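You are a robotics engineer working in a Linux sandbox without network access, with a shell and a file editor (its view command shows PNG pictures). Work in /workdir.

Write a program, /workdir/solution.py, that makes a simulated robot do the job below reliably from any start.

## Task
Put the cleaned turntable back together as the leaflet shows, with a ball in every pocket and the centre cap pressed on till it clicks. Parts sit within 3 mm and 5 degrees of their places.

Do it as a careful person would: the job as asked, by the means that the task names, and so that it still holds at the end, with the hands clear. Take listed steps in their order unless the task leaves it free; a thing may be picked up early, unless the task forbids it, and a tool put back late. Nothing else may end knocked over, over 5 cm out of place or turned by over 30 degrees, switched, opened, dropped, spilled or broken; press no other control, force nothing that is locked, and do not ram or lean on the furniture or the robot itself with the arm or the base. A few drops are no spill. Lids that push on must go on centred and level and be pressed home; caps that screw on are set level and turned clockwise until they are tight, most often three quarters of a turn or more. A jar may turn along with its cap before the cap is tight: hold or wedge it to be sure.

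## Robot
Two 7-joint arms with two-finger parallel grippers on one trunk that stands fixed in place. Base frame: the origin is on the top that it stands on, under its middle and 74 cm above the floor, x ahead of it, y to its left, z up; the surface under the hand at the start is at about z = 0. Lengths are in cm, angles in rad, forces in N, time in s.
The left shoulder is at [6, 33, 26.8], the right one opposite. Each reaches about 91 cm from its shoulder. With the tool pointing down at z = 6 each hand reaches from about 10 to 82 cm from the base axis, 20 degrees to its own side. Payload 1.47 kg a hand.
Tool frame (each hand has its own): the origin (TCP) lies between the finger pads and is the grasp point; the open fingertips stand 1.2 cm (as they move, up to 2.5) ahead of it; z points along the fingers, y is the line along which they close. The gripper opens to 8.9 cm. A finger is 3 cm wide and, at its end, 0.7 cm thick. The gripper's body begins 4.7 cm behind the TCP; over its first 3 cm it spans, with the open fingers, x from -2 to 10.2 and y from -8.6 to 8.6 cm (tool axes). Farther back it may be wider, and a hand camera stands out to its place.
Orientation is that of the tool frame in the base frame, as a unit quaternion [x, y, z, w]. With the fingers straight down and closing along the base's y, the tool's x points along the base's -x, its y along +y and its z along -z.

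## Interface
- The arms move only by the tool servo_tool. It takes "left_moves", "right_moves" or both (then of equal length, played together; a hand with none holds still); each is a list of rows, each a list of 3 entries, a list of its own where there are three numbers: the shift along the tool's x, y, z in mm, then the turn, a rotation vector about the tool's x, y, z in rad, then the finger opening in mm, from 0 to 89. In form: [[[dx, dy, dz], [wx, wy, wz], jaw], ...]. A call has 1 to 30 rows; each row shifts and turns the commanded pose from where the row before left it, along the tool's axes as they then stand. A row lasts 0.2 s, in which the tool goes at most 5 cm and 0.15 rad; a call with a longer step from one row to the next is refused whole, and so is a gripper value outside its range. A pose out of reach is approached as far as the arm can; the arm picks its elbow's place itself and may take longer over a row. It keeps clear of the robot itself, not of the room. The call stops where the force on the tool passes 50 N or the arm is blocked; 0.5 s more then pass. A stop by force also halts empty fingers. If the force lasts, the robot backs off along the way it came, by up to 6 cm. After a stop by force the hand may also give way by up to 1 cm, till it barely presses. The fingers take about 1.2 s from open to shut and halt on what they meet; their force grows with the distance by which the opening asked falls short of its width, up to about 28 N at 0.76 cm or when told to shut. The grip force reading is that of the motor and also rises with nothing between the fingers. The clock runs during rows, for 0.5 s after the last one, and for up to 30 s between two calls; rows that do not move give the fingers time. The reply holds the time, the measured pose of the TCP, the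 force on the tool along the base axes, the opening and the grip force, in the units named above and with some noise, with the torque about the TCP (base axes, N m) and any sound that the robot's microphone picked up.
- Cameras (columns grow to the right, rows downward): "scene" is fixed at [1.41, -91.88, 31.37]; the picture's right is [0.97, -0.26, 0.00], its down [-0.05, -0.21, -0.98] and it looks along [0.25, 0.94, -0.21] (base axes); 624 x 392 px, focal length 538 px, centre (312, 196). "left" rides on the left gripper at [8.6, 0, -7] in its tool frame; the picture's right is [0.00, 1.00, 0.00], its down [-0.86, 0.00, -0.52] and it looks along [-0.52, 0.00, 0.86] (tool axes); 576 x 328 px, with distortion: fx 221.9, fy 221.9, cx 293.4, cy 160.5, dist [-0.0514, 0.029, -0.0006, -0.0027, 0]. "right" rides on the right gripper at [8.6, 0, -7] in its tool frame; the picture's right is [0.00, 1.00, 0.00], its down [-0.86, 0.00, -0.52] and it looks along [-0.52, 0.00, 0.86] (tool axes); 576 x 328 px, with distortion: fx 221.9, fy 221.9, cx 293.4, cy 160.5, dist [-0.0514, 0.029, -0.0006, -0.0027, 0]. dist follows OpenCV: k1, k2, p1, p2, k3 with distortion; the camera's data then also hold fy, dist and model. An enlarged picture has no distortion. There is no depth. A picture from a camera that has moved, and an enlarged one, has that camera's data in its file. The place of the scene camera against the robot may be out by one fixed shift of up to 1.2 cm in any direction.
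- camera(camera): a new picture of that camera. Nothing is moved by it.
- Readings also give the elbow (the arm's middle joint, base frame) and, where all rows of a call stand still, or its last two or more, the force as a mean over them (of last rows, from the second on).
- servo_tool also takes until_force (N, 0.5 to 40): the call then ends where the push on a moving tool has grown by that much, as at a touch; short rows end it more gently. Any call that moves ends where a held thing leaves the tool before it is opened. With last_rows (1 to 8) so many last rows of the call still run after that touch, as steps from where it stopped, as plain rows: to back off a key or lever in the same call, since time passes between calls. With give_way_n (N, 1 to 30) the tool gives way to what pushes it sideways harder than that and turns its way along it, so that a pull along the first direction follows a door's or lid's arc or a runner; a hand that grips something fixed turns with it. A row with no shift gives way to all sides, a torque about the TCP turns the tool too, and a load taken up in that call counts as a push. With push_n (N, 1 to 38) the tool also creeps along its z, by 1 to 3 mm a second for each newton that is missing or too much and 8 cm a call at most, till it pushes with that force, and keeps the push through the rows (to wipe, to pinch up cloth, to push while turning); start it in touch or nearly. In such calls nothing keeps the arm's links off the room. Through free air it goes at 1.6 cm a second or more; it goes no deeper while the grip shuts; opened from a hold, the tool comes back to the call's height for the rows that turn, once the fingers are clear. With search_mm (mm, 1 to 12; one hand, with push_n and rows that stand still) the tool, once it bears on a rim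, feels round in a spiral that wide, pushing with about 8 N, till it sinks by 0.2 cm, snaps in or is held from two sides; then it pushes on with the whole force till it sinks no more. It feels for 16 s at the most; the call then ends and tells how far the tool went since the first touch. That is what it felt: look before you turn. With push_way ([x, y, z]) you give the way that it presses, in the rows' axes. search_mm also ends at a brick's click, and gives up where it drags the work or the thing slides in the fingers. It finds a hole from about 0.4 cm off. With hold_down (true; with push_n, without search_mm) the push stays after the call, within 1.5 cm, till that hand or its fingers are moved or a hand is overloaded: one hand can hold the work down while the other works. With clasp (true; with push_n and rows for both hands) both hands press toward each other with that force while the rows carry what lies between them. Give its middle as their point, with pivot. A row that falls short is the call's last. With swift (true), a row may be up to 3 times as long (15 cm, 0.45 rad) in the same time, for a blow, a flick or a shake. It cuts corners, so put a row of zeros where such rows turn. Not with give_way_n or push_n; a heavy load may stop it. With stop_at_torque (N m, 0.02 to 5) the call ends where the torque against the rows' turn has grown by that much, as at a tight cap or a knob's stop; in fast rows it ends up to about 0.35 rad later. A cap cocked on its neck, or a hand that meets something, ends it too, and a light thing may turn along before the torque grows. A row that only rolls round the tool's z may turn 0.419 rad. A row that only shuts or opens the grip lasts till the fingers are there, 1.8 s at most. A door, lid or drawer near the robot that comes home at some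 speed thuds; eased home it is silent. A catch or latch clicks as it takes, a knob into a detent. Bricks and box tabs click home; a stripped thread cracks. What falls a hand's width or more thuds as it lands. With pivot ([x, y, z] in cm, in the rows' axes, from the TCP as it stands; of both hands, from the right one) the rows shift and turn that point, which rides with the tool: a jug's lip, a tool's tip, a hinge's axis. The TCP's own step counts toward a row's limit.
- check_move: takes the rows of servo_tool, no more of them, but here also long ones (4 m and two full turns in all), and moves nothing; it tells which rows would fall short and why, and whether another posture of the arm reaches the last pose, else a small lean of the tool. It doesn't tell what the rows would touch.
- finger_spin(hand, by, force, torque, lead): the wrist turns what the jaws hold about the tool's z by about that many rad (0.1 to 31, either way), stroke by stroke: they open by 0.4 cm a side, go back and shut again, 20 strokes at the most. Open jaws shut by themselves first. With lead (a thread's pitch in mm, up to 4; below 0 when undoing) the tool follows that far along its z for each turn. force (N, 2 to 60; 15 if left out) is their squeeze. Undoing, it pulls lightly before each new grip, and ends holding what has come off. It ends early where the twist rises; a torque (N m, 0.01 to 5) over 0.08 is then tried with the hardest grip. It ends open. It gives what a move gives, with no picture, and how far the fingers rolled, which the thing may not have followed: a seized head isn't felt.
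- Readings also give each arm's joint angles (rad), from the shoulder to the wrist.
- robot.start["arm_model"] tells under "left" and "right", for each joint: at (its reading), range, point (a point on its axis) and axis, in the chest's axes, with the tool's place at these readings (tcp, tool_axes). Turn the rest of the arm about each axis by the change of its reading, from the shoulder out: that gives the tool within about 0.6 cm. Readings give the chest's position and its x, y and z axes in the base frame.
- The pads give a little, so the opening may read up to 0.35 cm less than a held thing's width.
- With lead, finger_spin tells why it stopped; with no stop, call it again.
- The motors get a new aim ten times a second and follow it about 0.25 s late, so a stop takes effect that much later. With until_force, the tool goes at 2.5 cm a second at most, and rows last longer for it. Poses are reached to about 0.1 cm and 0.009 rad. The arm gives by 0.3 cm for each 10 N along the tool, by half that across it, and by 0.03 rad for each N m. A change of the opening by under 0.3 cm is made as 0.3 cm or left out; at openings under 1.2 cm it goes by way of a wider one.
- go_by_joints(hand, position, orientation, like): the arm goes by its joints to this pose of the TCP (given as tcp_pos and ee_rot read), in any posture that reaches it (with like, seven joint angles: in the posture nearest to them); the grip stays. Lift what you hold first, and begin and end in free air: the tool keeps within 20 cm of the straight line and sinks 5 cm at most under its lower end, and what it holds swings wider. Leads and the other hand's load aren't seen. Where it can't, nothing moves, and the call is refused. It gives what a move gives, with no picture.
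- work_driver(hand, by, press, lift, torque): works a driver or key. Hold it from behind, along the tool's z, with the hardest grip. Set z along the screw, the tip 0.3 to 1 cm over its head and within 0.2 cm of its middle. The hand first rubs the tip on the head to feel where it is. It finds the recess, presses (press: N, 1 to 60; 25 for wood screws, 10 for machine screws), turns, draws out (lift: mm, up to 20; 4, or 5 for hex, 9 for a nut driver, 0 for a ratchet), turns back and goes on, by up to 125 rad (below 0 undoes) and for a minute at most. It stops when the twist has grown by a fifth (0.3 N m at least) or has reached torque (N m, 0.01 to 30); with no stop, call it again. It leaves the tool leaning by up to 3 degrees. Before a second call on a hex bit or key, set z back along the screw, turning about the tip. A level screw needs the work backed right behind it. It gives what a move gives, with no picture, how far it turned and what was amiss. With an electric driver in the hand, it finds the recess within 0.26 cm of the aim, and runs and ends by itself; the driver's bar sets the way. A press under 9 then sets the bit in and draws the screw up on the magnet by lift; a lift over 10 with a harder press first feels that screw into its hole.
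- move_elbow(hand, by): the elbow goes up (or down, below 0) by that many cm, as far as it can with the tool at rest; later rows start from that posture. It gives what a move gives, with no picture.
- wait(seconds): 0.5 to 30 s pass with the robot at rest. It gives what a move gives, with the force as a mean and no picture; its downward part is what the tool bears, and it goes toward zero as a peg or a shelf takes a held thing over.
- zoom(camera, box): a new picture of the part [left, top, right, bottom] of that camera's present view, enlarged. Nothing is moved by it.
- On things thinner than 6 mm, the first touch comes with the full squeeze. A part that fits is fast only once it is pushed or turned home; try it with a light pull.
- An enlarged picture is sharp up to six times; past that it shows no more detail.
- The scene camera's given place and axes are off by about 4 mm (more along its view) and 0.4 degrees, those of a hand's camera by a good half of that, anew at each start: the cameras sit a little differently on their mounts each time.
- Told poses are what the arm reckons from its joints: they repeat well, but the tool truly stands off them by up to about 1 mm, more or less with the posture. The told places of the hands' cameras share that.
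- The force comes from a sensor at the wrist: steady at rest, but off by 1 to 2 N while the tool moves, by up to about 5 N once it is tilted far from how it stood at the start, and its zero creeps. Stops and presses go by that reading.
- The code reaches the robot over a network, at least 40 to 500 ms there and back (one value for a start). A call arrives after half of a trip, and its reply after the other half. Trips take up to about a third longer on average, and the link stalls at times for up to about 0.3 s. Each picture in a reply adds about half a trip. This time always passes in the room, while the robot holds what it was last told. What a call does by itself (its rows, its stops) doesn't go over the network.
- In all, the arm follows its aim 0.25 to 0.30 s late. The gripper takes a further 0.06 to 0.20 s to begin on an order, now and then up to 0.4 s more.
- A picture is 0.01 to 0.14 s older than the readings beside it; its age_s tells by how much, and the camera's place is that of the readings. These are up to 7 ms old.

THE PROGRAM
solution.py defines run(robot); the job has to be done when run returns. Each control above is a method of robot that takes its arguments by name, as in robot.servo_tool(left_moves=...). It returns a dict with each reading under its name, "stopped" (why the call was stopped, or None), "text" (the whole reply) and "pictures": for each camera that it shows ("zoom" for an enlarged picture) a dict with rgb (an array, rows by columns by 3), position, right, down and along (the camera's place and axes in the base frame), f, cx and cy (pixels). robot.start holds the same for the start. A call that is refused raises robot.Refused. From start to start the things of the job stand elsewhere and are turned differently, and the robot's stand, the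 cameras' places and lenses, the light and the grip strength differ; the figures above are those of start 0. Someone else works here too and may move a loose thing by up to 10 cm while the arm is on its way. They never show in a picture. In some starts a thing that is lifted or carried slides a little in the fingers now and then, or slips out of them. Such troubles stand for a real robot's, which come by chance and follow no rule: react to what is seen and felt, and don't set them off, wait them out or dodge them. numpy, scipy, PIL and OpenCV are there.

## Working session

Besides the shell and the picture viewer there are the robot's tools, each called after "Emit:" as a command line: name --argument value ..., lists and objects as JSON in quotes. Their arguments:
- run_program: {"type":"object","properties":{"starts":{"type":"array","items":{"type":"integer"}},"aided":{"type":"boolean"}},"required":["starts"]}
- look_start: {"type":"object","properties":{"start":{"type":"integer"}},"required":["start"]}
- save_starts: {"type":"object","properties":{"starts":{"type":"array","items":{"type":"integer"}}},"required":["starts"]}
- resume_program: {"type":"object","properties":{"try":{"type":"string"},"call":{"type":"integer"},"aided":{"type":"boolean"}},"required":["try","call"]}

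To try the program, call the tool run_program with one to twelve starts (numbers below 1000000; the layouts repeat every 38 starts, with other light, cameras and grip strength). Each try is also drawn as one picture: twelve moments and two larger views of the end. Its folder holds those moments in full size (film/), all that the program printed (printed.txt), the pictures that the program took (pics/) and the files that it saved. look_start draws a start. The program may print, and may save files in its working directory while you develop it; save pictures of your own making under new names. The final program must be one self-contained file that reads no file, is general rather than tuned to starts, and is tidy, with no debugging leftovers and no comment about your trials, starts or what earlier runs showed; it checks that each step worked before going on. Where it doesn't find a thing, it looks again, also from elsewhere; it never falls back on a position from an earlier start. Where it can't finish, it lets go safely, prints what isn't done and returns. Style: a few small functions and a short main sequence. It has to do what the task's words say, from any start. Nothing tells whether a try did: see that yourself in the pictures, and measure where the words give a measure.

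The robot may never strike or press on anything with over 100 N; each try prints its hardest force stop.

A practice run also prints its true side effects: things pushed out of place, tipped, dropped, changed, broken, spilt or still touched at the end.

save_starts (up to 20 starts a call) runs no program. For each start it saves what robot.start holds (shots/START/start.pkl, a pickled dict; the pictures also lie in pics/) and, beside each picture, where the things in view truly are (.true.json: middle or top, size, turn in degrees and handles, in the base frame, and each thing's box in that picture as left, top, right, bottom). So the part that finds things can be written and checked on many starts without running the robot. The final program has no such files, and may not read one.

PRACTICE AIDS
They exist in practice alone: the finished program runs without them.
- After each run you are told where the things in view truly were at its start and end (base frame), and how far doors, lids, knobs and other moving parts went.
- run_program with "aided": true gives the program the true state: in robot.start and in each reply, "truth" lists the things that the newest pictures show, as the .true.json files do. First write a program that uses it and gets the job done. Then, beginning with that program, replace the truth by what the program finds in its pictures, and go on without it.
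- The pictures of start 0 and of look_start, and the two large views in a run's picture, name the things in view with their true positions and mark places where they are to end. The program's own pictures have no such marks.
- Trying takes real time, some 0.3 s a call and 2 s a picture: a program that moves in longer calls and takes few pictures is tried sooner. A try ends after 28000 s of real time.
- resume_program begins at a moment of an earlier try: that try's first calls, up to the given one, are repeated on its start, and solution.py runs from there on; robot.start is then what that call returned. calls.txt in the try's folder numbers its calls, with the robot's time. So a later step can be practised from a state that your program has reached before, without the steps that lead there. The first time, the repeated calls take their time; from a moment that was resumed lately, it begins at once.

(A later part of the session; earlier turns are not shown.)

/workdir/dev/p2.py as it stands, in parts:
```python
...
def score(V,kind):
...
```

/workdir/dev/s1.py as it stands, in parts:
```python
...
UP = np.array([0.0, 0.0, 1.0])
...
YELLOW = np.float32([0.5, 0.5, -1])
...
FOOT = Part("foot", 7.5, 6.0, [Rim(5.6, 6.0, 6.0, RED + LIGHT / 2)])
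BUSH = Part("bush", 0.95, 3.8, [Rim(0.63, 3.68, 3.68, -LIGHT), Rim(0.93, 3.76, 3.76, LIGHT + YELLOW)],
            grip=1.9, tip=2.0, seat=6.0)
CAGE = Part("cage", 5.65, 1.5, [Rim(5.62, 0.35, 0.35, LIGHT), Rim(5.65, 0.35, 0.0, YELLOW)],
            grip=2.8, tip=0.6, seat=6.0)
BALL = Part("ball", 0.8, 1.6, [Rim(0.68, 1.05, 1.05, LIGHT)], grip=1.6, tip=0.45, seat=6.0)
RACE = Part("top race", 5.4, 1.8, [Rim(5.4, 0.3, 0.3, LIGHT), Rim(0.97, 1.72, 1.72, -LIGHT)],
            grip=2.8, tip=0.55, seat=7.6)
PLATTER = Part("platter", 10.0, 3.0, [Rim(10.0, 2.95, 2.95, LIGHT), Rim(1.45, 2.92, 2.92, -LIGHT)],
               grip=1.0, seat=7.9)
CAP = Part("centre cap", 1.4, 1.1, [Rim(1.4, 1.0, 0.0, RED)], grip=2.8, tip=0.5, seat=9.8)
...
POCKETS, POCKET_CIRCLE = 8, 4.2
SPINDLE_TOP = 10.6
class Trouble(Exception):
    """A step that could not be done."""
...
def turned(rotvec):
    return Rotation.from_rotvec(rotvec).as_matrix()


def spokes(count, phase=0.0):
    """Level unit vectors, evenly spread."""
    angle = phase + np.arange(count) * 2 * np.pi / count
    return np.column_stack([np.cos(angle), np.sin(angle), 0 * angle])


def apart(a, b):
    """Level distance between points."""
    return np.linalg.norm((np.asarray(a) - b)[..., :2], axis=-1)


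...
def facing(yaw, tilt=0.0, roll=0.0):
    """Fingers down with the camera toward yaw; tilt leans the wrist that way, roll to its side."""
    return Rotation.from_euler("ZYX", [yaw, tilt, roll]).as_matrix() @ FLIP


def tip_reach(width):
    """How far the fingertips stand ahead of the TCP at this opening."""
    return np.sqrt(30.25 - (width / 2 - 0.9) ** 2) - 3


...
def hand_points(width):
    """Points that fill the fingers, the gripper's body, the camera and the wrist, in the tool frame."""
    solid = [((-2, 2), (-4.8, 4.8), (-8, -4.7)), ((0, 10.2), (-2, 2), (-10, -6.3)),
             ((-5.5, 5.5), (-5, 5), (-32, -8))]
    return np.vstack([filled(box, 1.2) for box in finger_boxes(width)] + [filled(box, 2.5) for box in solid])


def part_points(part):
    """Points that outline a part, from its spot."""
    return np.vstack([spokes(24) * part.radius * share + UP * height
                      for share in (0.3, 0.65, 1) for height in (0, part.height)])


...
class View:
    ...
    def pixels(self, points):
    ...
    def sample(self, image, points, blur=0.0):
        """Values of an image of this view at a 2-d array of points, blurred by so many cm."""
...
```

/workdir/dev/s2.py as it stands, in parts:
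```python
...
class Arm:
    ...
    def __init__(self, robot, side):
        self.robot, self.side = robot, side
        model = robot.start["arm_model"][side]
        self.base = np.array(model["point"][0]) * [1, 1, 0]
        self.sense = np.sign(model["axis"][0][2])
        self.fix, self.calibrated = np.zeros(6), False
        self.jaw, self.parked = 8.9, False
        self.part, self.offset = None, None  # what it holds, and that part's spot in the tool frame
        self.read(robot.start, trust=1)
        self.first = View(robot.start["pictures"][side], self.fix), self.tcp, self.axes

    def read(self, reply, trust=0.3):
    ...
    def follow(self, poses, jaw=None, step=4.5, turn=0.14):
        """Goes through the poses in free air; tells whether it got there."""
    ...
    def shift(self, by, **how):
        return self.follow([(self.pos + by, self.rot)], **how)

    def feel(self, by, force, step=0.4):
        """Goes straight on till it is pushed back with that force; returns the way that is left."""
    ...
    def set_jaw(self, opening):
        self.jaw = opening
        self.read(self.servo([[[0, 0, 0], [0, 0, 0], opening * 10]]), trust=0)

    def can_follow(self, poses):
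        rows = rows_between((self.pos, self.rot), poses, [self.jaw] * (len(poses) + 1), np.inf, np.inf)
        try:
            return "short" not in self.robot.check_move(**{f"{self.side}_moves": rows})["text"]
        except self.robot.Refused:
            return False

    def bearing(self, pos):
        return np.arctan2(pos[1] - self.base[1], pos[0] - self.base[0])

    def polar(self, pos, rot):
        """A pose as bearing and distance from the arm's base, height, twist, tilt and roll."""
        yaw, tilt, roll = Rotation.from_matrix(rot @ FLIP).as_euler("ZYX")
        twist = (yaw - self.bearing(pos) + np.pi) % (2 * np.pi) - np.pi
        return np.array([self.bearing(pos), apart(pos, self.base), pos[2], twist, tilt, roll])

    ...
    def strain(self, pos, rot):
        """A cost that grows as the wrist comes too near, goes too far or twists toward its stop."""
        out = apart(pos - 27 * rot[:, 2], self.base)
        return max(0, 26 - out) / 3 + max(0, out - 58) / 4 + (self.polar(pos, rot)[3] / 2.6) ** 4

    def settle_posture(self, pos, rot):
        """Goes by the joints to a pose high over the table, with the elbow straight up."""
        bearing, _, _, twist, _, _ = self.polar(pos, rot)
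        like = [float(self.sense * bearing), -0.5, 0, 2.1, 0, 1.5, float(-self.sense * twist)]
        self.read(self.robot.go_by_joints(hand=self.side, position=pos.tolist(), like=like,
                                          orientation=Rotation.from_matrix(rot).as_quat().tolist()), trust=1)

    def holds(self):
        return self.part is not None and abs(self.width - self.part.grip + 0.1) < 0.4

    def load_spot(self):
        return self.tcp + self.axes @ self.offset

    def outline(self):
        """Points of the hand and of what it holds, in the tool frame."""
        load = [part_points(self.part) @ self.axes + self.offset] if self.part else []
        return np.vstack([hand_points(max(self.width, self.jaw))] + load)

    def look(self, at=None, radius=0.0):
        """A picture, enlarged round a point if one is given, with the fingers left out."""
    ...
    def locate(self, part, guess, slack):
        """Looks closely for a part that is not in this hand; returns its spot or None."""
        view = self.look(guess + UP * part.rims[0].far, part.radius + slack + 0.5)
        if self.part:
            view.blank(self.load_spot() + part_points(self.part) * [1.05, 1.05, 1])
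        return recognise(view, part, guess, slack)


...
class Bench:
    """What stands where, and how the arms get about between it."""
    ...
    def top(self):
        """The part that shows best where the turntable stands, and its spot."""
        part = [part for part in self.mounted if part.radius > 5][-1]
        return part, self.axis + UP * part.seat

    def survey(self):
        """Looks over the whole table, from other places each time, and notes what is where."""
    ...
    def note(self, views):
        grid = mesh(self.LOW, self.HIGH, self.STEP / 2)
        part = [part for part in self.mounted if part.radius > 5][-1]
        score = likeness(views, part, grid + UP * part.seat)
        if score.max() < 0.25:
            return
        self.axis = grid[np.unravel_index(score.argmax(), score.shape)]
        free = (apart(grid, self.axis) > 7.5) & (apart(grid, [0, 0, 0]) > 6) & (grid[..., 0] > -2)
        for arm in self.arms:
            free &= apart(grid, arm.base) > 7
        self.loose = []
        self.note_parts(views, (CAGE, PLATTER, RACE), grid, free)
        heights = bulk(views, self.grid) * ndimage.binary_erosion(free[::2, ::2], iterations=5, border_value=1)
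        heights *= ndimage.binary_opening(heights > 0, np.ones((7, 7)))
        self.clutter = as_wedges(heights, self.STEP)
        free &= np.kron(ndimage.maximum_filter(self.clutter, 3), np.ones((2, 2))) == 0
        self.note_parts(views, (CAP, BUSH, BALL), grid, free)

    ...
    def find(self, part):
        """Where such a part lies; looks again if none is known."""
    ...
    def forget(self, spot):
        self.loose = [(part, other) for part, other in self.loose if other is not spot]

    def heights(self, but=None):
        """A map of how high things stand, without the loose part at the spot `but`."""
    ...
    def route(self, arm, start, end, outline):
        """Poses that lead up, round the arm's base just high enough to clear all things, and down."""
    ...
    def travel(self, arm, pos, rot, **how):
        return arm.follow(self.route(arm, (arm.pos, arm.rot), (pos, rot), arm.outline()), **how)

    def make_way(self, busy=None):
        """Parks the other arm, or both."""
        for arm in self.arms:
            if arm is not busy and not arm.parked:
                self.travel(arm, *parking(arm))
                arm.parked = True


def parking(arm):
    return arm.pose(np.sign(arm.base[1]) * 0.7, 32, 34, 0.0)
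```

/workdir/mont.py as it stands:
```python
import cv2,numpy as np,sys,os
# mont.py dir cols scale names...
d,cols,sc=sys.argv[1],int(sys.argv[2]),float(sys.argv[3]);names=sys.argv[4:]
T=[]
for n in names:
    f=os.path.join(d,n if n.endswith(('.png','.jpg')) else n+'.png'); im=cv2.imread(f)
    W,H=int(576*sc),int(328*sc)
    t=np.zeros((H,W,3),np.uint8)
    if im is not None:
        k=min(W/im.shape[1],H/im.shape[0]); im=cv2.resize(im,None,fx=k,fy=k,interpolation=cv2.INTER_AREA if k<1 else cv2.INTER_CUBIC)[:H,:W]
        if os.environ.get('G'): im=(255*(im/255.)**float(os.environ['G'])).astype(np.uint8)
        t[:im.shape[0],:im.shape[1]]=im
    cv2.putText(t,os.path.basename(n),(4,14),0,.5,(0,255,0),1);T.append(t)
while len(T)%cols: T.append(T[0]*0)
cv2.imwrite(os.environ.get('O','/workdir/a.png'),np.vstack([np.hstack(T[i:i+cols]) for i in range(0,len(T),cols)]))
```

```bash
cd /workdir/dev && python3 - <<'EOF'
s=open('s2.py').read()
s=s.replace("return self.tcp + self.axes @ self.offset\n","return self.tcp + self.axes @ self.offset - UP * self.part.height / 2\n\n    def note_load(self, part, spot):\n        self.part, self.offset = part, (spot + UP * part.height / 2 - self.tcp) @ self.axes\n\n    def carrying_to(self, spot, rot):\n        \"\"\"The pose that brings the held part to the spot.\"\"\"\n        return spot + UP * self.part.height / 2 - rot @ self.offset, rot\n")
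s=s.replace("load = [part_points(self.part) @ self.axes + self.offset] if self.part else []","load = [(self.load_spot() + part_points(self.part) - self.tcp) @ self.axes] if self.part else []")
s=s.replace("and that part's spot in the tool frame","and that part's middle in the tool frame")
s=s.replace("if score.max() < 0.25:\n            return","if score.max() < 0.36:\n            return")
open('s2.py','w').write(s)
EOF
cat > s3.py <<'EOF'


# ---------------------------------------------------------------------------------- getting ready

def get_ready(bench):
    """Brings both arms into a roomy posture, finds the parts and calibrates the hand cameras."""
    for arm in bench.arms:
        arm.shift(UP * (36 - arm.pos[2]))
    for arm in sorted(bench.arms, key=lambda arm: -arm.pos[1] * np.sign(arm.base[1])):
        arm.settle_posture(*parking(arm))
        arm.parked = True
    while bench.axis is None:
        if bench.surveys == 3:
            raise Trouble("the foot is not to be seen")
        bench.survey()
    for arm in bench.arms[::-1]:
        calibrate(bench, arm)


def calibrate(bench, arm):
    """Finds how the camera sits on the hand from views of the bare foot."""
    bench.make_way(arm)
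    views, spots = [], []
    for height, twist, aside in ((25, -1.3, 0), (16, -1.3, 4), (16, 0, 0), (16, 1.3, -4), (25, 1.3, 0)):
        rot = facing(arm.bearing(bench.axis) + twist)
        bench.travel(arm, bench.axis + UP * height + rot[:, 1] * aside, rot)
        view = arm.look(bench.axis + UP * FOOT.height, 7.5)
        spot = recognise(view, FOOT, bench.axis, 1.5)
        if spot is not None:
            views.append(view)
            spots.append(spot)
    if len(views) < 4:
        raise Trouble("the foot is not clearly seen from close by")
    arm.fix = mount_error(views, spots)


# ---------------------------------------------------------------------------------- taking and leaving

def grip_point(part, spot, rot):
    """Where the TCP goes to take a part. A tilted hand takes it near the pads' lower corner."""
    lean = rot[2, 0]
    tip = spot + UP * (part.tip + abs(lean) / 4) + rot[:, 0] * np.clip(lean * 4.5, -0.9, 0.9)
    return tip - rot[:, 2] * tip_reach(part.grip)


def hover_over(bench, part, spot):
    """Brings the best placed hand over the part, turned to keep clear of all else; returns its arm."""
    crowding, hand = bench.crowding(but=spot), hand_points(part.grip + 1.4)
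    ways = []
    for arm, twist, tilt in itertools.product(bench.arms, np.linspace(-2.6, 2.6, 21), (0, 0.2, -0.2, 0.4, -0.4)):
        rot = facing(arm.bearing(spot) + twist, tilt)
        pos = grip_point(part, spot, rot)
        cost = crowding(pos + hand @ rot.T) + arm.strain(pos, rot) + 6 * abs(tilt) + 0.3 * arm.parked
        ways.append((cost, arm, pos, rot))
    for _, arm, pos, rot in sorted(ways, key=lambda way: way[0])[:80]:
        bench.make_way(arm)
        path = bench.route(arm, (arm.pos, arm.rot), (pos + UP * 6, rot), arm.outline())
        if arm.can_follow(path + [(pos, rot)]) and arm.follow(path, jaw=part.grip + 1.4):
            return arm
    raise Trouble(f"the {part.name} is out of reach")


def look_closely(bench, arm, part, spot):
    """The exact spot of a loose part that the hand is over."""
    seen = arm.locate(part, spot, 1.5)
    if seen is None:
        bench.misses.append((part, spot))
        raise Trouble(f"the {part.name} is not where it was seen")
    return seen


def check_hold(arm):
    if not arm.holds():
        raise Trouble(f"the {arm.part.name} is not in the fingers")


def pick(bench, part):
    """Takes a part off the table from above; returns the arm that holds it."""
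    spot = bench.find(part)
    arm = hover_over(bench, part, spot)
    seen = look_closely(bench, arm, part, spot)
    arm.follow([(grip_point(part, seen, arm.rot) + UP * (part.height - part.tip + 0.8), arm.rot)])
    if arm.feel(grip_point(part, seen, arm.rot) - arm.pos, 5) > 0.3:
        raise Trouble(f"the fingers met something on their way round the {part.name}")
    arm.set_jaw(0)
    arm.note_load(part, seen)
    arm.offset[1] = 0
    check_hold(arm)
    bench.forget(spot)
    arm.shift(UP * 2.5, step=1)
    check_hold(arm)
    return arm


def carry(bench, arm, spot, rot, **how):
    """Takes the held part to a spot in free air."""
    there = bench.travel(arm, *arm.carrying_to(spot, rot), step=3, **how)
    check_hold(arm)
    if not there:
        raise Trouble(f"the arm did not get there with the {arm.part.name}")


def swung(arm, spot):
    """The hand's orientation when the arm swings round its base to the spot."""
    return turned(UP * (arm.bearing(spot) - arm.bearing(arm.pos))) @ arm.rot


def release(arm):
    arm.set_jaw(arm.part.grip + 0.9)
    arm.part = None
    arm.shift(UP * 1.5, step=0.8)


def set_down(bench, arm):
    """Stands the held part on the nearest free patch of table, well away from the turntable."""
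    part, grid = arm.part, bench.grid
    room = ndimage.distance_transform_edt(bench.heights() < 0) * bench.STEP - part.radius
    handy = (abs(apart(grid, arm.base) - 42) < 14) & (apart(grid, bench.axis) > 20) & (grid[..., 0] > 14)
    worth = np.minimum(room, 6) - apart(grid, arm.pos) / 15 - 99 * ~handy
    spot = grid[np.unravel_index(worth.argmax(), worth.shape)]
    carry(bench, arm, spot + UP * 1.2, swung(arm, spot))
    arm.feel(-UP * 1.2, 4)
    release(arm)
    bench.loose.insert(0, (part, spot))


# ---------------------------------------------------------------------------------- on the foot

def viewpoint(bench, rot, height):
    """Where the TCP stands for its camera to look down on the turntable."""
    return bench.axis + UP * height - rot[:, 0] * [4, 4, 0]


def find_axis(bench, arm):
    """Measures anew where the turntable stands."""
    spot = arm.locate(*bench.top(), 1.2)
    if spot is None:
        raise Trouble("the turntable is not where it was seen")
    bench.axis = spot * [1, 1, 0]


def measure_load(arm, watcher):
    """Measures how the held part sits in the fingers."""
    part, guess = arm.part, arm.load_spot()
    seen = recognise(watcher.look(guess + UP * part.rims[0].far, part.radius + 1), part, guess, 0.9)
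    if seen is None:
        raise Trouble(f"the {part.name} is not seen in the fingers")
    arm.note_load(part, seen)


def slide_down(arm, axis, entry, goal, force=8):
    """Lowers the held part along the axis from the height entry to goal; returns the way left."""
    arm.follow([arm.carrying_to(axis + UP * (entry + 0.5), arm.rot)], step=1)
    rest = arm.force
    left = arm.feel(UP * (goal - 0.1 - arm.load_spot()[2]), force)
    for _ in range(4):
        if left < 0.3 or not arm.holds():
            break
        arm.shift((arm.force - rest) * [0.02, 0.02, 0] + UP * 0.15)
        left = arm.feel(UP * (goal - 0.1 - arm.load_spot()[2]), force)
    return left


def put_on(bench, part, entry, goal):
    """Fetches a part and slides it down the spindle, from the height entry to goal."""
    arm = pick(bench, part)
    rot = swung(arm, bench.axis)
    for _ in range(3):
        carry(bench, arm, viewpoint(bench, rot, max(entry, SPINDLE_TOP) + 2), rot)
        find_axis(bench, arm)
        measure_load(arm, arm)
        arm.follow([arm.carrying_to(bench.axis + UP * arm.load_spot()[2], rot)], step=2)
        left = slide_down(arm, bench.axis, entry, goal)
        check_hold(arm)
        if left < 0.3:
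            return release(arm)
        arm.shift(UP * (entry + 2 - arm.load_spot()[2]), step=1)
    raise Trouble(f"the {part.name} does not go on")


def inspect(bench):
    """Brings an empty hand's camera over the turntable; returns its arm."""
    arm = min(bench.arms, key=lambda arm: (arm.parked, abs(apart(arm.base, bench.axis) - 42)))
    bench.make_way(arm)
    twist = np.clip(arm.polar(arm.pos, arm.rot)[3], -2.2, 2.2)
    rot = facing(arm.bearing(bench.axis) + (twist if apart(arm.base, bench.axis) > 30 else np.copysign(2, twist)))
    bench.travel(arm, viewpoint(bench, rot, 19), rot, jaw=7)
    return arm


def is_seated(bench, part):
    spot = inspect(bench).locate(part, bench.axis + UP * part.seat, 1.0)
    return spot is not None and apart(spot, bench.axis) < 0.3


def empty_pockets(bench, arm):
    """The spots of the cage's pockets that have no ball."""
    find_axis(bench, arm)
    middle = bench.axis + UP * CAGE.seat
    view = arm.look(middle, 6)
    way = spokes(160)
    yellow = view.sample(view.image @ YELLOW, (middle + way * POCKET_CIRCLE + UP * 0.3)[None])[0]
    wave = (way[:, 0] + 1j * way[:, 1]) ** POCKETS
    phase = np.angle(np.nansum((np.nanmean(yellow) - yellow) * wave)) / POCKETS
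    return [spot for spot in middle + spokes(POCKETS, phase) * POCKET_CIRCLE if not has_ball(view, spot)]


def has_ball(view, spot):
    return any(apart(spot, other) < 1.5 for other in FILLED)


FILLED = []


def put_ball(bench):
    """Fetches a ball and lets it down into an empty pocket."""
    arm = pick(bench, BALL)
    rot = facing(arm.bearing(bench.axis) + np.clip(arm.polar(arm.pos, arm.rot)[3], -2.2, 2.2))
    carry(bench, arm, viewpoint(bench, rot, 15), rot)
    ways = []
    for spot, flip, tilt in itertools.product(empty_pockets(bench, arm), (0, np.pi), (0, 0.2)):
        pos, rot = arm.carrying_to(spot, facing(np.arctan2(*(spot - bench.axis)[1::-1]) + flip, tilt))
        twist = abs(arm.polar(pos, rot)[3] - arm.polar(arm.pos, arm.rot)[3])
        ways.append((arm.strain(pos, rot) + twist / 4 + 5 * tilt, spot, rot))
    if not ways:
        return set_down(bench, arm)
    _, spot, rot = min(ways, key=lambda way: way[0])
    carry(bench, arm, spot + UP * 5, rot)
    arm.follow([arm.carrying_to(spot + UP * 1.8, rot)], step=2)
    left = arm.feel(UP * -1.65, 4)
    check_hold(arm)
    if left > 0.4:
        raise Trouble("the ball does not go into its pocket")
    release(arm)
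    FILLED.append(spot)


def count_balls(bench):
    count = POCKETS - len(empty_pockets(bench, inspect(bench)))
    bench.mounted = [FOOT, BUSH, CAGE] + [BALL] * count
    return count


# ---------------------------------------------------------------------------------- the platter

def rim_grip(spot, heading, side, tipped, dip, width, depth):
    """The pose with the lower finger that far under the rim of the platter, tipped on its hub."""
    ahead = spokes(1, heading)[0]
    rot = facing(heading - side * np.pi / 2, 0, side * (np.pi / 2 - dip))
    rim = spot + ahead * (3.5 - 13.5 * np.cos(tipped) + 2 * np.sin(tipped))
    rim = rim + UP * (13.5 * np.sin(tipped) + 2 * np.cos(tipped) - 0.1)
    normal = ahead * np.sin(dip) + UP * np.cos(dip)
    return rim + rot[:, 2] * (depth - tip_reach(width)) + normal * width / 2, rot


def rim_poses(spot, heading, side):
    """Over the rim, before it, under it, with the rim raised, and with the platter lifted level."""
    under, rot = rim_grip(spot, heading, side, 0, 0.385, 8.9, 2.1)
    before = under - spokes(1, heading)[0] * 3
    raised = rim_grip(spot, heading, side, 0.26, 0.26, 1.6, 3.5)
    level = rim_grip(spot + UP * 6.5, heading, side, 0, 0, 1.0, 3.5)
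    return [(before + UP * 5, rot), (before, rot), (under, rot), raised, level]


def plan_platter(bench, spot):
    """An arm, a way to come at the rim and a heading over the foot that it can get through."""
    crowding, hand = bench.crowding(but=spot), hand_points(8.9)
    ways = []
    for arm, side, heading in itertools.product(bench.arms, (1, -1), np.arange(24) * np.pi / 12):
        poses = rim_poses(spot, heading, side)
        cost = sum(crowding(pos + hand @ rot.T) for pos, rot in poses[1:3]) + arm.strain(*poses[2])
        for last in np.arange(12) * np.pi / 6:
            end = rim_grip(bench.axis + UP * 12.5, last, side, 0, 0, 1.0, 3.5)
            turn = abs(arm.polar(*end)[3] - arm.polar(*poses[2])[3])
            ways.append((cost + arm.strain(*end) + turn / 3, arm, heading, side, poses, end))
    for _, arm, heading, side, poses, end in sorted(ways, key=lambda way: way[0])[:120]:
        bench.make_way(arm)
        path = bench.route(arm, (arm.pos, arm.rot), poses[0], hand) + poses[1:]
        if arm.can_follow(path + bench.route(arm, poses[-1], end, hand) + [(end[0] - UP * 4.6, end[1])]):
            return arm, heading, side, end[1]
    raise Trouble("the platter's rim is out of reach")


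def pick_platter(bench):
    """Slides a finger under the platter's rim and pinches it; returns the arm and its last orientation."""
    spot = bench.find(PLATTER)
    arm = min(bench.arms, key=lambda arm: abs(apart(arm.base, spot) - 30))
    bench.make_way(arm)
    rot = facing(arm.bearing(spot) + np.copysign(1.5, arm.base[1]))
    bench.travel(arm, spot + UP * 22 + rot[:, 0] * 2, rot, jaw=8.9)
    seen = look_closely(bench, arm, PLATTER, spot)
    arm, heading, side, last = plan_platter(bench, spot)
    over, before, under, raised, level = rim_poses(seen, heading, side)
    bench.travel(arm, *over, jaw=8.9)
    for pos, _ in (before, under):
        if arm.feel(pos - arm.pos, 6) > 0.4:
            raise Trouble("the finger met something on its way under the platter")
    arm.follow([raised], jaw=1.6, step=0.3, turn=0.01)
    arm.set_jaw(0)
    arm.part = PLATTER
    arm.offset = np.array([0, 0, 6.5 + tip_reach(1.0)]) - (UP @ level[1])
    check_hold(arm)
    bench.forget(spot)
    arm.follow([level], step=0.6, turn=0.04)
    check_hold(arm)
    return arm, last


def put_platter(bench):
    """One hand brings the platter by its rim while the other watches from above."""
    arm, rot = pick_platter(bench)
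    watcher = next(other for other in bench.arms if other is not arm)
    view = facing(watcher.bearing(bench.axis) + np.copysign(2.3, -watcher.base[1]))
    bench.travel(watcher, bench.axis + UP * 29 - view[:, 0] * 1, view, jaw=8.9)
    find_axis(bench, watcher)
    for _ in range(3):
        carry(bench, arm, bench.axis + UP * 12.5, rot, turn=0.08)
        measure_load(arm, watcher)
        left = slide_down(arm, bench.axis, RACE.seat + RACE.height, PLATTER.seat)
        check_hold(arm)
        if left < 0.3:
            arm.set_jaw(3)
            arm.part = None
            arm.shift(-arm.rot[:, 2] * 6, step=1.5)
            return
    raise Trouble("the platter does not go on")


def press_cap(bench):
    arm = inspect(bench)
    find_axis(bench, arm)
    arm.follow([(bench.axis + UP * 15.5, arm.rot)], jaw=0)
    arm.set_jaw(0)
    arm.feel(-UP * 3.5, 40, step=0.12)
    arm.shift(UP * 4)


def run(robot):
    warnings.simplefilter("ignore", RuntimeWarning)
    bench = Bench(robot)
    get_ready(bench)
    for part, entry in ((BUSH, SPINDLE_TOP), (CAGE, 9.8)):
        put_on(bench, part, entry, part.seat)
        print(part.name, is_seated(bench, part))
        bench.mounted.append(part)
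    for _ in range(8):
        put_ball(bench)
        count_balls(bench)
    put_on(bench, RACE, 9.8, RACE.seat)
    print(is_seated(bench, RACE))
    bench.mounted.append(RACE)
    if apart(bench.find(CAP), bench.axis) < 16.5:
        set_down(bench, pick(bench, CAP))
    put_platter(bench)
    bench.mounted.append(PLATTER)
    print(is_seated(bench, PLATTER))
    put_on(bench, CAP, 10.9, 10.5)
    press_cap(bench)
    print(is_seated(bench, CAP))
    bench.make_way()
EOF
cat > hooks.py <<'EOF'


# ======================= development hooks (not part of the final program) =======================
import pickle, sys, traceback, time as _time
np.set_printoptions(precision=2, suppress=True, linewidth=200)
_log = open("log.txt", "w", buffering=1)
_NAME = {FOOT:'turntable foot',BUSH:'brass bush',CAGE:'ball cage',BALL:'steel ball',RACE:'top race',PLATTER:'turntable platter',CAP:'centre cap'}
_S = dict(n=0, truth=None, pic=0, last=None, t=0)
_KNOWN = {'stopped','text','time_s','pictures','truth','chest position','chest axes'}
def L(*a): print(*a, file=_log)
def _who():
    f = sys._getframe(2); out = []
    while f and f.f_code.co_name not in ('run', '_run'):
        out.append(f.f_code.co_name); f = f.f_back
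    return '<'.join(n for n in out if n not in ('servo', 'call', '<lambda>'))[:60]
class _Proxy:
    def __init__(s, r): s._r = r; s.start = r.start; s.Refused = r.Refused
    def __getattr__(s, name):
        def call(**k):
            _S['n'] += 1
            try: r = getattr(s._r, name)(**k)
            except s.Refused as e: L(_S['n'], name, 'REFUSED', e, _who()); raise
            if r.get('truth'): _S['truth'] = r['truth']
            if name in ('camera', 'zoom'):
                _S['pic'] += 1; p = list(r['pictures'].values())[0]; _S['last'] = (p, k['camera'])
                L(_S['n'], name, k['camera'], 'pic', _S['pic'], _who())
            elif name == 'check_move':
                if 'short' in r['text']: L(_S['n'], 'check', r['text'][:230])
            else:
                h = k.get('hand') or ('left' if 'left_moves' in k else 'right'); _S['t'] = r['time_s']; _S['state'] = {a: b for a, b in r.items() if a not in ('pictures', 'truth')}
                extra = {a: b for a, b in r.items() if a not in _KNOWN and not a.startswith(('left_', 'right_'))}
                L(_S['n'], f"t={r['time_s']}", h[0], r[h+'_tcp_pos'], 'F', r[h+'_wrist_force'], 'w', r[h+'_width'], 'g', r[h+'_grip_force'], _who(),
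                  *(['M', r[h+'_moment'], 'q', r[h+'_joint angles']] if 'platter' in _who() else []), r['stopped'] or '', extra or '')
            return r
        return call
def _true(part, spot):
    T = [t for t in (_S['truth'] or []) if t['name'] == _NAME.get(part)]
    if not T: return ''
    t = min(T, key=lambda t: apart(np.array(t['centre']), spot))
    return f"TRUE d={(np.array(t['centre']) - spot)[:2]} z={t['foot_top_z'][0]} tilt={t['tilt']}"
def _keep(view, tag, **more):
    p, h = _S['last']; name = f"v{_S['pic']:03d}_{tag}"
    pickle.dump(dict({a: b for a, b in p.items() if a != 'rgb'}, jpg=cv2.imencode('.png', p['rgb'])[1], origin=view.origin, axes=view.axes, blank=np.packbits(np.isnan(view.image[..., 0])), truth=_S['truth'], state=_S.get('state'), hand=h, **more), open(name + '.pkl', 'wb'))
    return name
_recognise, _fit_rim = recognise, fit_rim
def fit_rim(view, rim, spot):
    _S['fit'] = _fit_rim(view, rim, spot); return _S['fit']
_likeness = likeness
def likeness(views, part, grid, *a):
    _S['score'] = _likeness(views, part, grid, *a); return _S['score']
def recognise(view, part, guess, slack):
    out = _recognise(view, part, guess, slack); spot, radius, share = _S['fit']
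    name = _keep(view, part.name.split()[-1], guess=guess, slack=slack, part=part.name)
    L('   SEE' if out is not None else '   MISS', part.name, spot, 'off', (spot - guess)[:2], f"dr={radius - part.rims[0].radius:.3f} q={share:.2f} s={_S['score'].max():.2f}", _true(part, spot), 'z0', round(guess[2], 2))
    im = _S['last'][0]['rgb'][..., ::-1].copy(); im[np.isnan(view.image[..., 0])] //= 2
    for u in view.pixels(spot + spokes(40) * radius + UP * part.rims[0].far): cv2.circle(im, tuple(int(v) for v in u), 1, (0, 255, 0) if out is not None else (0, 0, 255), -1)
    cv2.imwrite(name + '.jpg', im)
    return out
_has_ball = has_ball
def has_ball(view, spot):
    if _S.get('kept') != _S['pic']:
        _S['kept'] = _S['pic']; _S['spots'] = []; cv2.imwrite(f"v{_S['pic']:03d}_pockets.jpg", _S['last'][0]['rgb'][..., ::-1])
    out = _has_ball(view, spot); _S['spots'].append((spot, out))
    if len(_S['spots']) == 8: _keep(view, 'pockets', spots=_S['spots']); L('   POCKETS', ''.join('o' if b else '.' for _, b in _S['spots']))
    return out
_note = Bench.note
def _note2(s, views):
    _note(s, views); L('   SURVEY', s.axis, [(p.name.split()[-1], tuple(map(float, v[:2]))) for p, v in s.loose])
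    cv2.imwrite(f"map{s.surveys}.jpg", cv2.applyColorMap((np.maximum(s.heights(), -2) * 8 + 16).astype(np.uint8), cv2.COLORMAP_JET)[::-1, ::-1])
Bench.note = _note2
_mount_error = mount_error
def mount_error(*a):
    x = _mount_error(*a); L('   FIX', x[:3], np.degrees(x[3:])); return x
_print = print
def print(*a, **k):
    if 'file' not in k: _print('   PRINT', *a, file=_log)
    _print(*a, **k)
_run = run
def run(robot):
    try: _run(_Proxy(robot))
    except BaseException: L(traceback.format_exc()); print(traceback.format_exc()[-400:])
    L('END', _S['t'], 'calls', _S['n'], 'pics', _S['pic'])
EOF
cat > mk.sh <<'EOF'
#!/bin/bash
cd /workdir/dev
if [ "$1" = final ]; then cat s1.py s2.py s3.py > ../solution.py; else cat s1.py s2.py s3.py hooks.py $@ > ../solution.py; fi
python3 -m py_compile ../solution.py && wc -l ../solution.py
EOF
chmod +x mk.sh; ./mk.sh; df -h /workdir | tail -1
```

```text
990 ../solution.py
/dev/vda        252G  2.0G   80G   3% /
```

Emit:
run_program --starts '[0]' --aided true

```text
start 0: the program ran to its end; ended at 196 s after 97 calls; force stops 0; side effects: tt cage is still touched; picture: runs/011_start0/film.png
truly, at the start (base frame, cm): brass bush middle [13.5, -14.4, 1.9], turned -151.0 degrees; ball cage middle [25.7, -36.4, 0.7], turned 119.0 degrees; steel ball middle [36.5, -23.6, 0.8], turned -98.0 degrees; steel ball middle [50.3, -30.9, 0.8], turned -175.0 degrees; steel ball middle [45.9, -20.1, 0.8], turned 18.0 degrees; steel ball middle [49.2, -6.8, 0.8], turned 15.0 degrees; steel ball middle [49.1, -25.2, 0.8], turned 95.0 degrees; steel ball middle [32.8, -25.4, 0.8], turned -85.0 degrees; steel ball middle [48.7, -16.3, 0.8], turned -133.0 degrees; steel ball middle [20.5, -9.4, 0.8], turned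 110.0 degrees; top race middle [43.7, 5.3, 0.9], turned -107.0 degrees; turntable platter middle [22.9, 10.5, 1.5], turned 14.0 degrees; centre cap middle [19.0, -19.9, 0.6], turned 165.0 degrees; ball holder middle [42.1, -38.5, 0.7], turned -90.0 degrees; leaflet middle [63.5, -13.0, 13.3], turned -90.0 degrees; turntable foot middle [33.6, -13.0, 5.3], turned -90.0 degrees
truly, at the end (base frame, cm): brass bush middle [31.7, -14.1, 12.3], turned -127.0 degrees; ball cage middle [31.2, -14.4, 14.2], turned 168.0 degrees; steel ball middle [36.5, -23.6, 0.8], turned -98.0 degrees; steel ball middle [50.3, -30.9, 0.8], turned -175.0 degrees; steel ball middle [45.9, -20.1, 0.8], turned 18.0 degrees; steel ball middle [49.2, -6.8, 0.8], turned 15.0 degrees; steel ball middle [49.1, -25.2, 0.8], turned 95.0 degrees; steel ball middle [32.8, -25.4, 0.8], turned -85.0 degrees; steel ball middle [48.7, -16.3, 0.8], turned -133.0 degrees; steel ball middle [20.5, -9.4, 0.8], turned 110.0 degrees; top race middle [43.7, 5.3, 0.9], turned -107.0 degrees; turntable platter middle [22.9, 10.5, 1.5], turned 14.0 degrees; centre cap middle [19.0, -19.9, 0.6], turned 165.0 degrees; turntable foot middle [32.7, -13.5, 6.3], turned -89.0 degrees; heart topper middle [36.8, 53.3, 5.4], turned -90.0 degrees; cake candle middle [31.6, 53.3, 5.0], turned -90.0 degrees
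bush False
^^^^^^^^^^^^^^^^^^^^^^^^^
  File "solution.py", line 717, in put_on
    carry(bench, arm, viewpoint(bench, rot, max(entry, SPINDLE_TOP) + 2), rot)
    ~~~~~^^^^^^^^^^^^^^^^^^^^^^^^^^^^^^^^^^^^^^^^^^^^^^^^^^^^^^^^^^^^^^^^^^^^^
  File "solution.py", line 648, in carry
    raise Trouble(f"the arm did not get there with the {arm.part.name}")
<run_path>.Trouble: the arm did not get there with the cage
```

```bash
cd /workdir; tail -n +22 runs/011_start0/log.txt | grep -v "^  *File\|^    [a-z~^]" | cut -c1-210 | grep -v "calibrate"; python3 mont.py runs/011_start0 3 0.8 $(cd runs/011_start0; ls v*.jpg | tail -6)
```

```text
   SURVEY [ 33.5  -12.75   0.  ] [('cage', (25.5, -36.25)), ('platter', (22.75, 10.5)), ('race', (43.5, 5.25)), ('cap', (19.0, -19.75)), ('bush', (13.5, -14.25)), ('ball', (48.25, -16.0)), ('ball', (48.75, -7.0
   SEE foot [ 33.63 -12.85   0.  ] off [ 0.13 -0.1 ] dr=-0.032 q=1.00 s=0.71 TRUE d=[-0.03 -0.15] z=0.0 tilt=0 z0 0.0
   SEE foot [ 33.66 -12.93   0.  ] off [ 0.16 -0.18] dr=-0.070 q=1.00 s=0.65 TRUE d=[-0.06 -0.07] z=0.0 tilt=0 z0 0.0
   SEE foot [ 33.48 -12.68   0.  ] off [-0.02  0.07] dr=-0.073 q=1.00 s=0.63 TRUE d=[ 0.12 -0.32] z=0.0 tilt=0 z0 0.0
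   SEE foot [ 33.2  -12.84   0.  ] off [-0.3  -0.09] dr=-0.081 q=0.97 s=0.57 TRUE d=[ 0.4  -0.16] z=0.0 tilt=0 z0 0.0
   SEE foot [ 33.23 -12.78   0.  ] off [-0.27 -0.03] dr=-0.051 q=0.99 s=0.67 TRUE d=[ 0.37 -0.22] z=0.0 tilt=0 z0 0.0
   FIX [ 0.07  0.12 -0.14] [-0.12  0.27 -0.46]
   SEE foot [ 33.46 -13.03   0.  ] off [-0.04 -0.28] dr=-0.060 q=1.00 s=0.68 TRUE d=[0.14 0.03] z=0.0 tilt=0 z0 0.0
   SEE foot [ 33.36 -13.05   0.  ] off [-0.14 -0.3 ] dr=-0.100 q=1.00 s=0.56 TRUE d=[0.24 0.05] z=0.0 tilt=0 z0 0.0
   SEE foot [ 33.5  -12.99   0.  ] off [ 0.   -0.24] dr=-0.092 q=1.00 s=0.68 TRUE d=[ 0.1  -0.01] z=0.0 tilt=0 z0 0.0
   SEE foot [ 33.42 -12.81   0.  ] off [-0.08 -0.06] dr=-0.096 q=1.00 s=0.61 TRUE d=[ 0.18 -0.19] z=0.0 tilt=0 z0 0.0
   SEE foot [ 33.33 -12.91   0.  ] off [-0.17 -0.16] dr=-0.052 q=1.00 s=0.69 TRUE d=[ 0.27 -0.09] z=0.0 tilt=0 z0 0.0
   FIX [ 0.1   0.19 -0.29] [ 0.27 -0.03 -0.  ]
43 check left hand would fall short: row 6, 7, 8, 9 (row 6: the arm would meet the other arm; short by 3.0 cm and 0.262 rad; another posture of the arm reaches the last pose)
44 check left hand would fall short: row 7, 8, 9 (row 7: the arm would meet the other arm; short by 2.1 cm and 0.209 rad; another posture of the arm reaches the last pose)
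45 check left hand would fall short: row 6, 7, 8, 9 (row 6: the arm would meet the other arm; short by 3.1 cm and 0.227 rad; another posture of the arm reaches the last pose)
46 check left hand would fall short: row 7, 8, 9 (row 7: the arm would meet the other arm; short by 3.2 cm and 0.367 rad; another posture of the arm reaches the last pose)
47 check left hand would fall short: row 6, 7, 8, 9 (row 6: the arm would meet the other arm; short by 2.7 cm and 0.157 rad; another posture of the arm reaches the last pose)
48 check left hand would fall short: row 6, 7, 8, 9 (row 6: the arm would meet the other arm; short by 0.8 cm and 0.105 rad; another posture of the arm reaches the last pose)
49 check left hand would fall short: row 6, 7, 8, 9 (row 6: the arm would meet the other arm; short by 1.9 cm and 0.087 rad; another posture of the arm reaches the last pose)
50 check left hand would fall short: row 6, 7, 8, 9 (row 6: the arm would meet the other arm; short by 1.6 cm and 0.244 rad; another posture of the arm reaches the last pose)
51 check left hand would fall short: row 6, 7, 8, 9 (row 6: the arm would meet the other arm; short by 1.0 cm and 0.035 rad; another posture of the arm reaches the last pose)
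52 check left hand would fall short: row 6, 7, 8, 9 (row 6: the arm would meet the other arm; short by 2.4 cm and 0.349 rad; another posture of the arm reaches the last pose)
53 check left hand would fall short: row 7, 8, 9 (row 7: the arm would meet the other arm; short by 2.7 cm and 0.052 rad; another posture of the arm reaches the last pose)
54 check left hand would fall short: row 6, 7, 8, 9 (row 6: the arm would meet the other arm; short by 3.0 cm and 0.489 rad; another posture of the arm reaches the last pose)
55 check left hand would fall short: row 7, 8, 9 (row 7: the arm would meet the other arm; short by 0.9 cm and 0.0 rad; another posture of the arm reaches the last pose)
56 check left hand would fall short: row 5, 6, 7, 8, 9 (row 5: the arm would meet the other arm; short by 0.3 cm and 0.052 rad; another posture of the arm reaches the last pose)
58 t=128.8 l [13.53, -14.23, 10.52] F [-0.1, 0.0, -0.2] w 3.21 g 0.0 follow<hover_over<pick<put_on  {"left joints allow a turn about the tool's z of": [5.585, -1.222]}
59 zoom left pic 19 look<locate<look_closely<pick<put_on
   SEE bush [ 13.34 -14.43   0.  ] off [-0.16 -0.18] dr=-0.000 q=0.77 s=0.66 TRUE d=[0.16 0.03] z=0.0 tilt=0 z0 0.0
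60 t=130.6 l [13.33, -14.52, 7.14] F [-0.4, 0.0, -0.4] w 3.21 g 0.1 follow<pick<put_on  {"left joints allow a turn about the tool's z of": [5.585, -1.222]}
61 t=132.9 l [13.34, -14.46, 4.52] F [-0.2, 0.2, -0.4] w 3.21 g 0.0 feel<pick<put_on  {"left joints allow a turn about the tool's z of": [5.585, -1.222]}
62 t=134.7 l [13.33, -14.45, 4.53] F [-0.2, 0.1, -0.1] w 1.88 g 27.5 set_jaw<pick<put_on  {"left joints allow a turn about the tool's z of": [5.585, -1.222]}
63 t=136.2 l [13.3, -14.44, 7.07] F [-0.4, 0.2, -0.9] w 1.88 g 28.4 follow<shift<pick<put_on  {"left joints allow a turn about the tool's z of": [5.585, -1.222]}
64 t=139.6 l [30.7, -15.66, 17.18] F [-0.5, 0.1, -0.7] w 1.88 g 27.0 follow<travel<carry<put_on  {"left joints allow a turn about the tool's z of": [5.585, -1.047]}
65 zoom left pic 20 look<locate<find_axis<put_on
   SEE foot [ 33.39 -13.03   0.  ] off [-0.11 -0.28] dr=-0.010 q=1.00 s=0.70 TRUE d=[0.21 0.03] z=0.0 tilt=0 z0 0.0
66 zoom left pic 21 look<measure_load<put_on
   SEE bush [ 30.71 -15.6   12.65] off [-0.01  0.04] dr=-0.009 q=0.80 s=0.47 TRUE d=[0.19 0.1 ] z=12.6 tilt=0 z0 12.65
67 t=142.1 l [33.37, -13.02, 17.21] F [-0.6, -0.1, -0.8] w 1.88 g 28.3 follow<put_on  {"left joints allow a turn about the tool's z of": [5.411, -1.222]}
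68 t=143.4 l [33.33, -13.08, 15.62] F [-0.5, 0.0, -0.8] w 1.88 g 27.9 follow<slide_down<put_on  {"left joints allow a turn about the tool's z of": [5.585, -1.222]}
69 t=146.9 l [33.41, -13.11, 10.52] F [-0.2, 0.1, 0.4] w 1.88 g 28.1 feel<slide_down<put_on  {"left joints allow a turn about the tool's z of": [5.585, -1.222]}
70 t=148.5 l [33.41, -13.12, 10.4] F [0.0, 0.2, -0.3] w 2.8 g 0.1 set_jaw<release<put_on  {"left joints allow a turn about the tool's z of": [5.585, -1.222]}
71 t=149.8 l [33.38, -13.1, 11.96] F [-0.5, 0.3, -0.4] w 2.8 g 0.1 follow<shift<release<put_on  {"left joints allow a turn about the tool's z of": [5.585, -1.222]}
72 t=152.8 l [30.59, -15.89, 19.0] F [-0.4, 0.1, -0.4] w 6.96 g 0.1 follow<travel<inspect<is_seated  {"left joints allow a turn about the tool's z of": [5.585, -1.047]}
73 zoom left pic 22 look<locate<is_seated
   MISS bush [ 33.36 -13.08   6.  ] off [-0.03 -0.05] dr=0.106 q=0.85 s=0.18 TRUE d=[0.24 0.08] z=6.0 tilt=0 z0 6.0
   PRINT bush False
74 t=159.8 l [30.45, 53.67, 33.82] F [-0.6, 0.3, -0.5] w 6.96 g 0.2 follow<travel<make_way<hover_over<pick<put_on  {"left joints allow a turn about the tool's z of": [4.538, -3.142]}
76 t=164.4 r [25.1, -36.18, 9.26] F [0.3, 0.2, 0.3] w 4.12 g 0.0 follow<hover_over<pick<put_on  {"right joints allow a turn about the tool's z of": [3.84, -4.014]}
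77 zoom right pic 23 look<locate<look_closely<pick<put_on
   SEE cage [ 25.45 -36.29   0.  ] off [-0.05 -0.04] dr=0.036 q=1.00 s=0.62 TRUE d=[ 0.25 -0.11] z=0.0 tilt=0 z0 0.0
78 t=166.2 r [25.05, -36.2, 4.96] F [0.3, 0.1, -0.1] w 4.12 g 0.0 follow<pick<put_on  {"right joints allow a turn about the tool's z of": [2.443, -3.84]}
79 t=168.1 r [25.08, -36.2, 3.26] F [0.1, 0.3, 0.4] w 4.12 g 0.0 feel<pick<put_on  {"right joints allow a turn about the tool's z of": [2.269, -3.84]}
80 t=169.8 r [25.09, -36.2, 3.28] F [0.3, 0.5, 0.6] w 2.76 g 27.9 set_jaw<pick<put_on  {"right joints allow a turn about the tool's z of": [2.269, -3.84]}
81 t=171.4 r [25.07, -36.21, 5.81] F [0.1, 0.0, -0.1] w 2.76 g 28.0 follow<shift<pick<put_on  {"right joints allow a turn about the tool's z of": [2.618, -3.84]}
82 t=175.8 r [29.85, -15.51, 15.94] F [0.3, 0.0, -0.2] w 2.76 g 28.1 follow<travel<carry<put_on  {"right joints allow a turn about the tool's z of": [3.84, -2.967]}
83 zoom right pic 24 look<locate<find_axis<put_on
   SEE foot [ 33.37 -12.93   0.  ] off [-0.02  0.09] dr=0.020 q=1.00 s=0.55 TRUE d=[ 0.23 -0.07] z=0.0 tilt=0 z0 0.0
84 zoom right pic 25 look<measure_load<put_on
   SEE cage [ 30.13 -15.27  12.66] off [-0.02  0.03] dr=0.038 q=0.84 s=0.37 TRUE d=[0.27 0.07] z=12.6 tilt=0 z0 12.66
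85 t=178.3 r [33.06, -13.21, 15.99] F [0.5, 0.2, -0.1] w 2.76 g 27.9 follow<put_on  {"right joints allow a turn about the tool's z of": [3.84, -2.967]}
86 t=179.9 r [33.03, -13.13, 13.58] F [0.6, 0.0, 0.0] w 2.76 g 28.4 follow<slide_down<put_on  {"right joints allow a turn about the tool's z of": [3.84, -2.967]}
87 t=181.7 r [33.05, -13.24, 12.85] F [0.3, 0.1, -0.1] w 2.76 g 27.9 feel<slide_down<put_on stopped in row 4 (right hand): the force on the tool changed by as much as was asked; the commanded pose now lies on t
88 t=182.8 r [33.05, -13.23, 13.01] F [0.3, 0.3, -0.4] w 2.76 g 27.7 follow<shift<slide_down<put_on  {"right joints allow a turn about the tool's z of": [3.84, -2.967]}
89 t=184.5 r [33.14, -13.23, 12.44] F [0.7, -0.1, -0.5] w 2.76 g 28.3 feel<slide_down<put_on stopped in row 4 (right hand): the force on the tool changed by as much as was asked; the commanded pose now lies on 
90 t=185.6 r [33.07, -13.24, 12.65] F [2.5, -0.7, -1.1] w 2.76 g 27.4 follow<shift<slide_down<put_on  {"right joints allow a turn about the tool's z of": [3.84, -2.967]}
91 t=187.1 r [33.12, -13.23, 12.44] F [1.0, -0.4, 0.8] w 2.76 g 28.0 feel<slide_down<put_on stopped in row 3 (right hand): the force on the tool changed by as much as was asked; the commanded pose now lies on t
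92 t=188.2 r [33.12, -13.24, 12.48] F [1.6, 0.1, -0.7] w 2.76 g 27.6 follow<shift<slide_down<put_on  {"right joints allow a turn about the tool's z of": [3.84, -2.967]}
93 t=189.6 r [33.12, -13.24, 12.42] F [0.4, 0.2, 0.2] w 2.76 g 28.2 feel<slide_down<put_on stopped in row 2 (right hand): the force on the tool changed by as much as was asked; the commanded pose now lies on th
94 t=190.7 r [33.1, -13.26, 12.52] F [1.4, 0.1, -1.0] w 2.76 g 27.7 follow<shift<slide_down<put_on  {"right joints allow a turn about the tool's z of": [3.84, -2.967]}
95 t=192.1 r [33.14, -13.25, 12.39] F [-0.2, 0.0, 0.8] w 2.76 g 27.8 feel<slide_down<put_on stopped in row 3 (right hand): the force on the tool changed by as much as was asked; the commanded pose now lies on t
96 t=193.7 r [33.1, -13.23, 15.1] F [0.9, -0.2, -0.5] w 2.76 g 27.3 follow<shift<put_on  {"right joints allow a turn about the tool's z of": [3.84, -2.967]}
97 t=196.2 r [30.55, -14.88, 16.76] F [7.8, 8.4, 10.9] w 2.72 g 28.0 follow<travel<carry<put_on  {"right joints allow a turn about the tool's z of": [3.84, -2.967]}
Traceback (most recent call last):
<run_path>.Trouble: the arm did not get there with the cage

   PRINT ^^^^^^^^^^^^^^^^^^^^^^^^^
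<run_path>.Trouble: the arm did not get there with the cage

END 196.2 calls 97 pics 25
```

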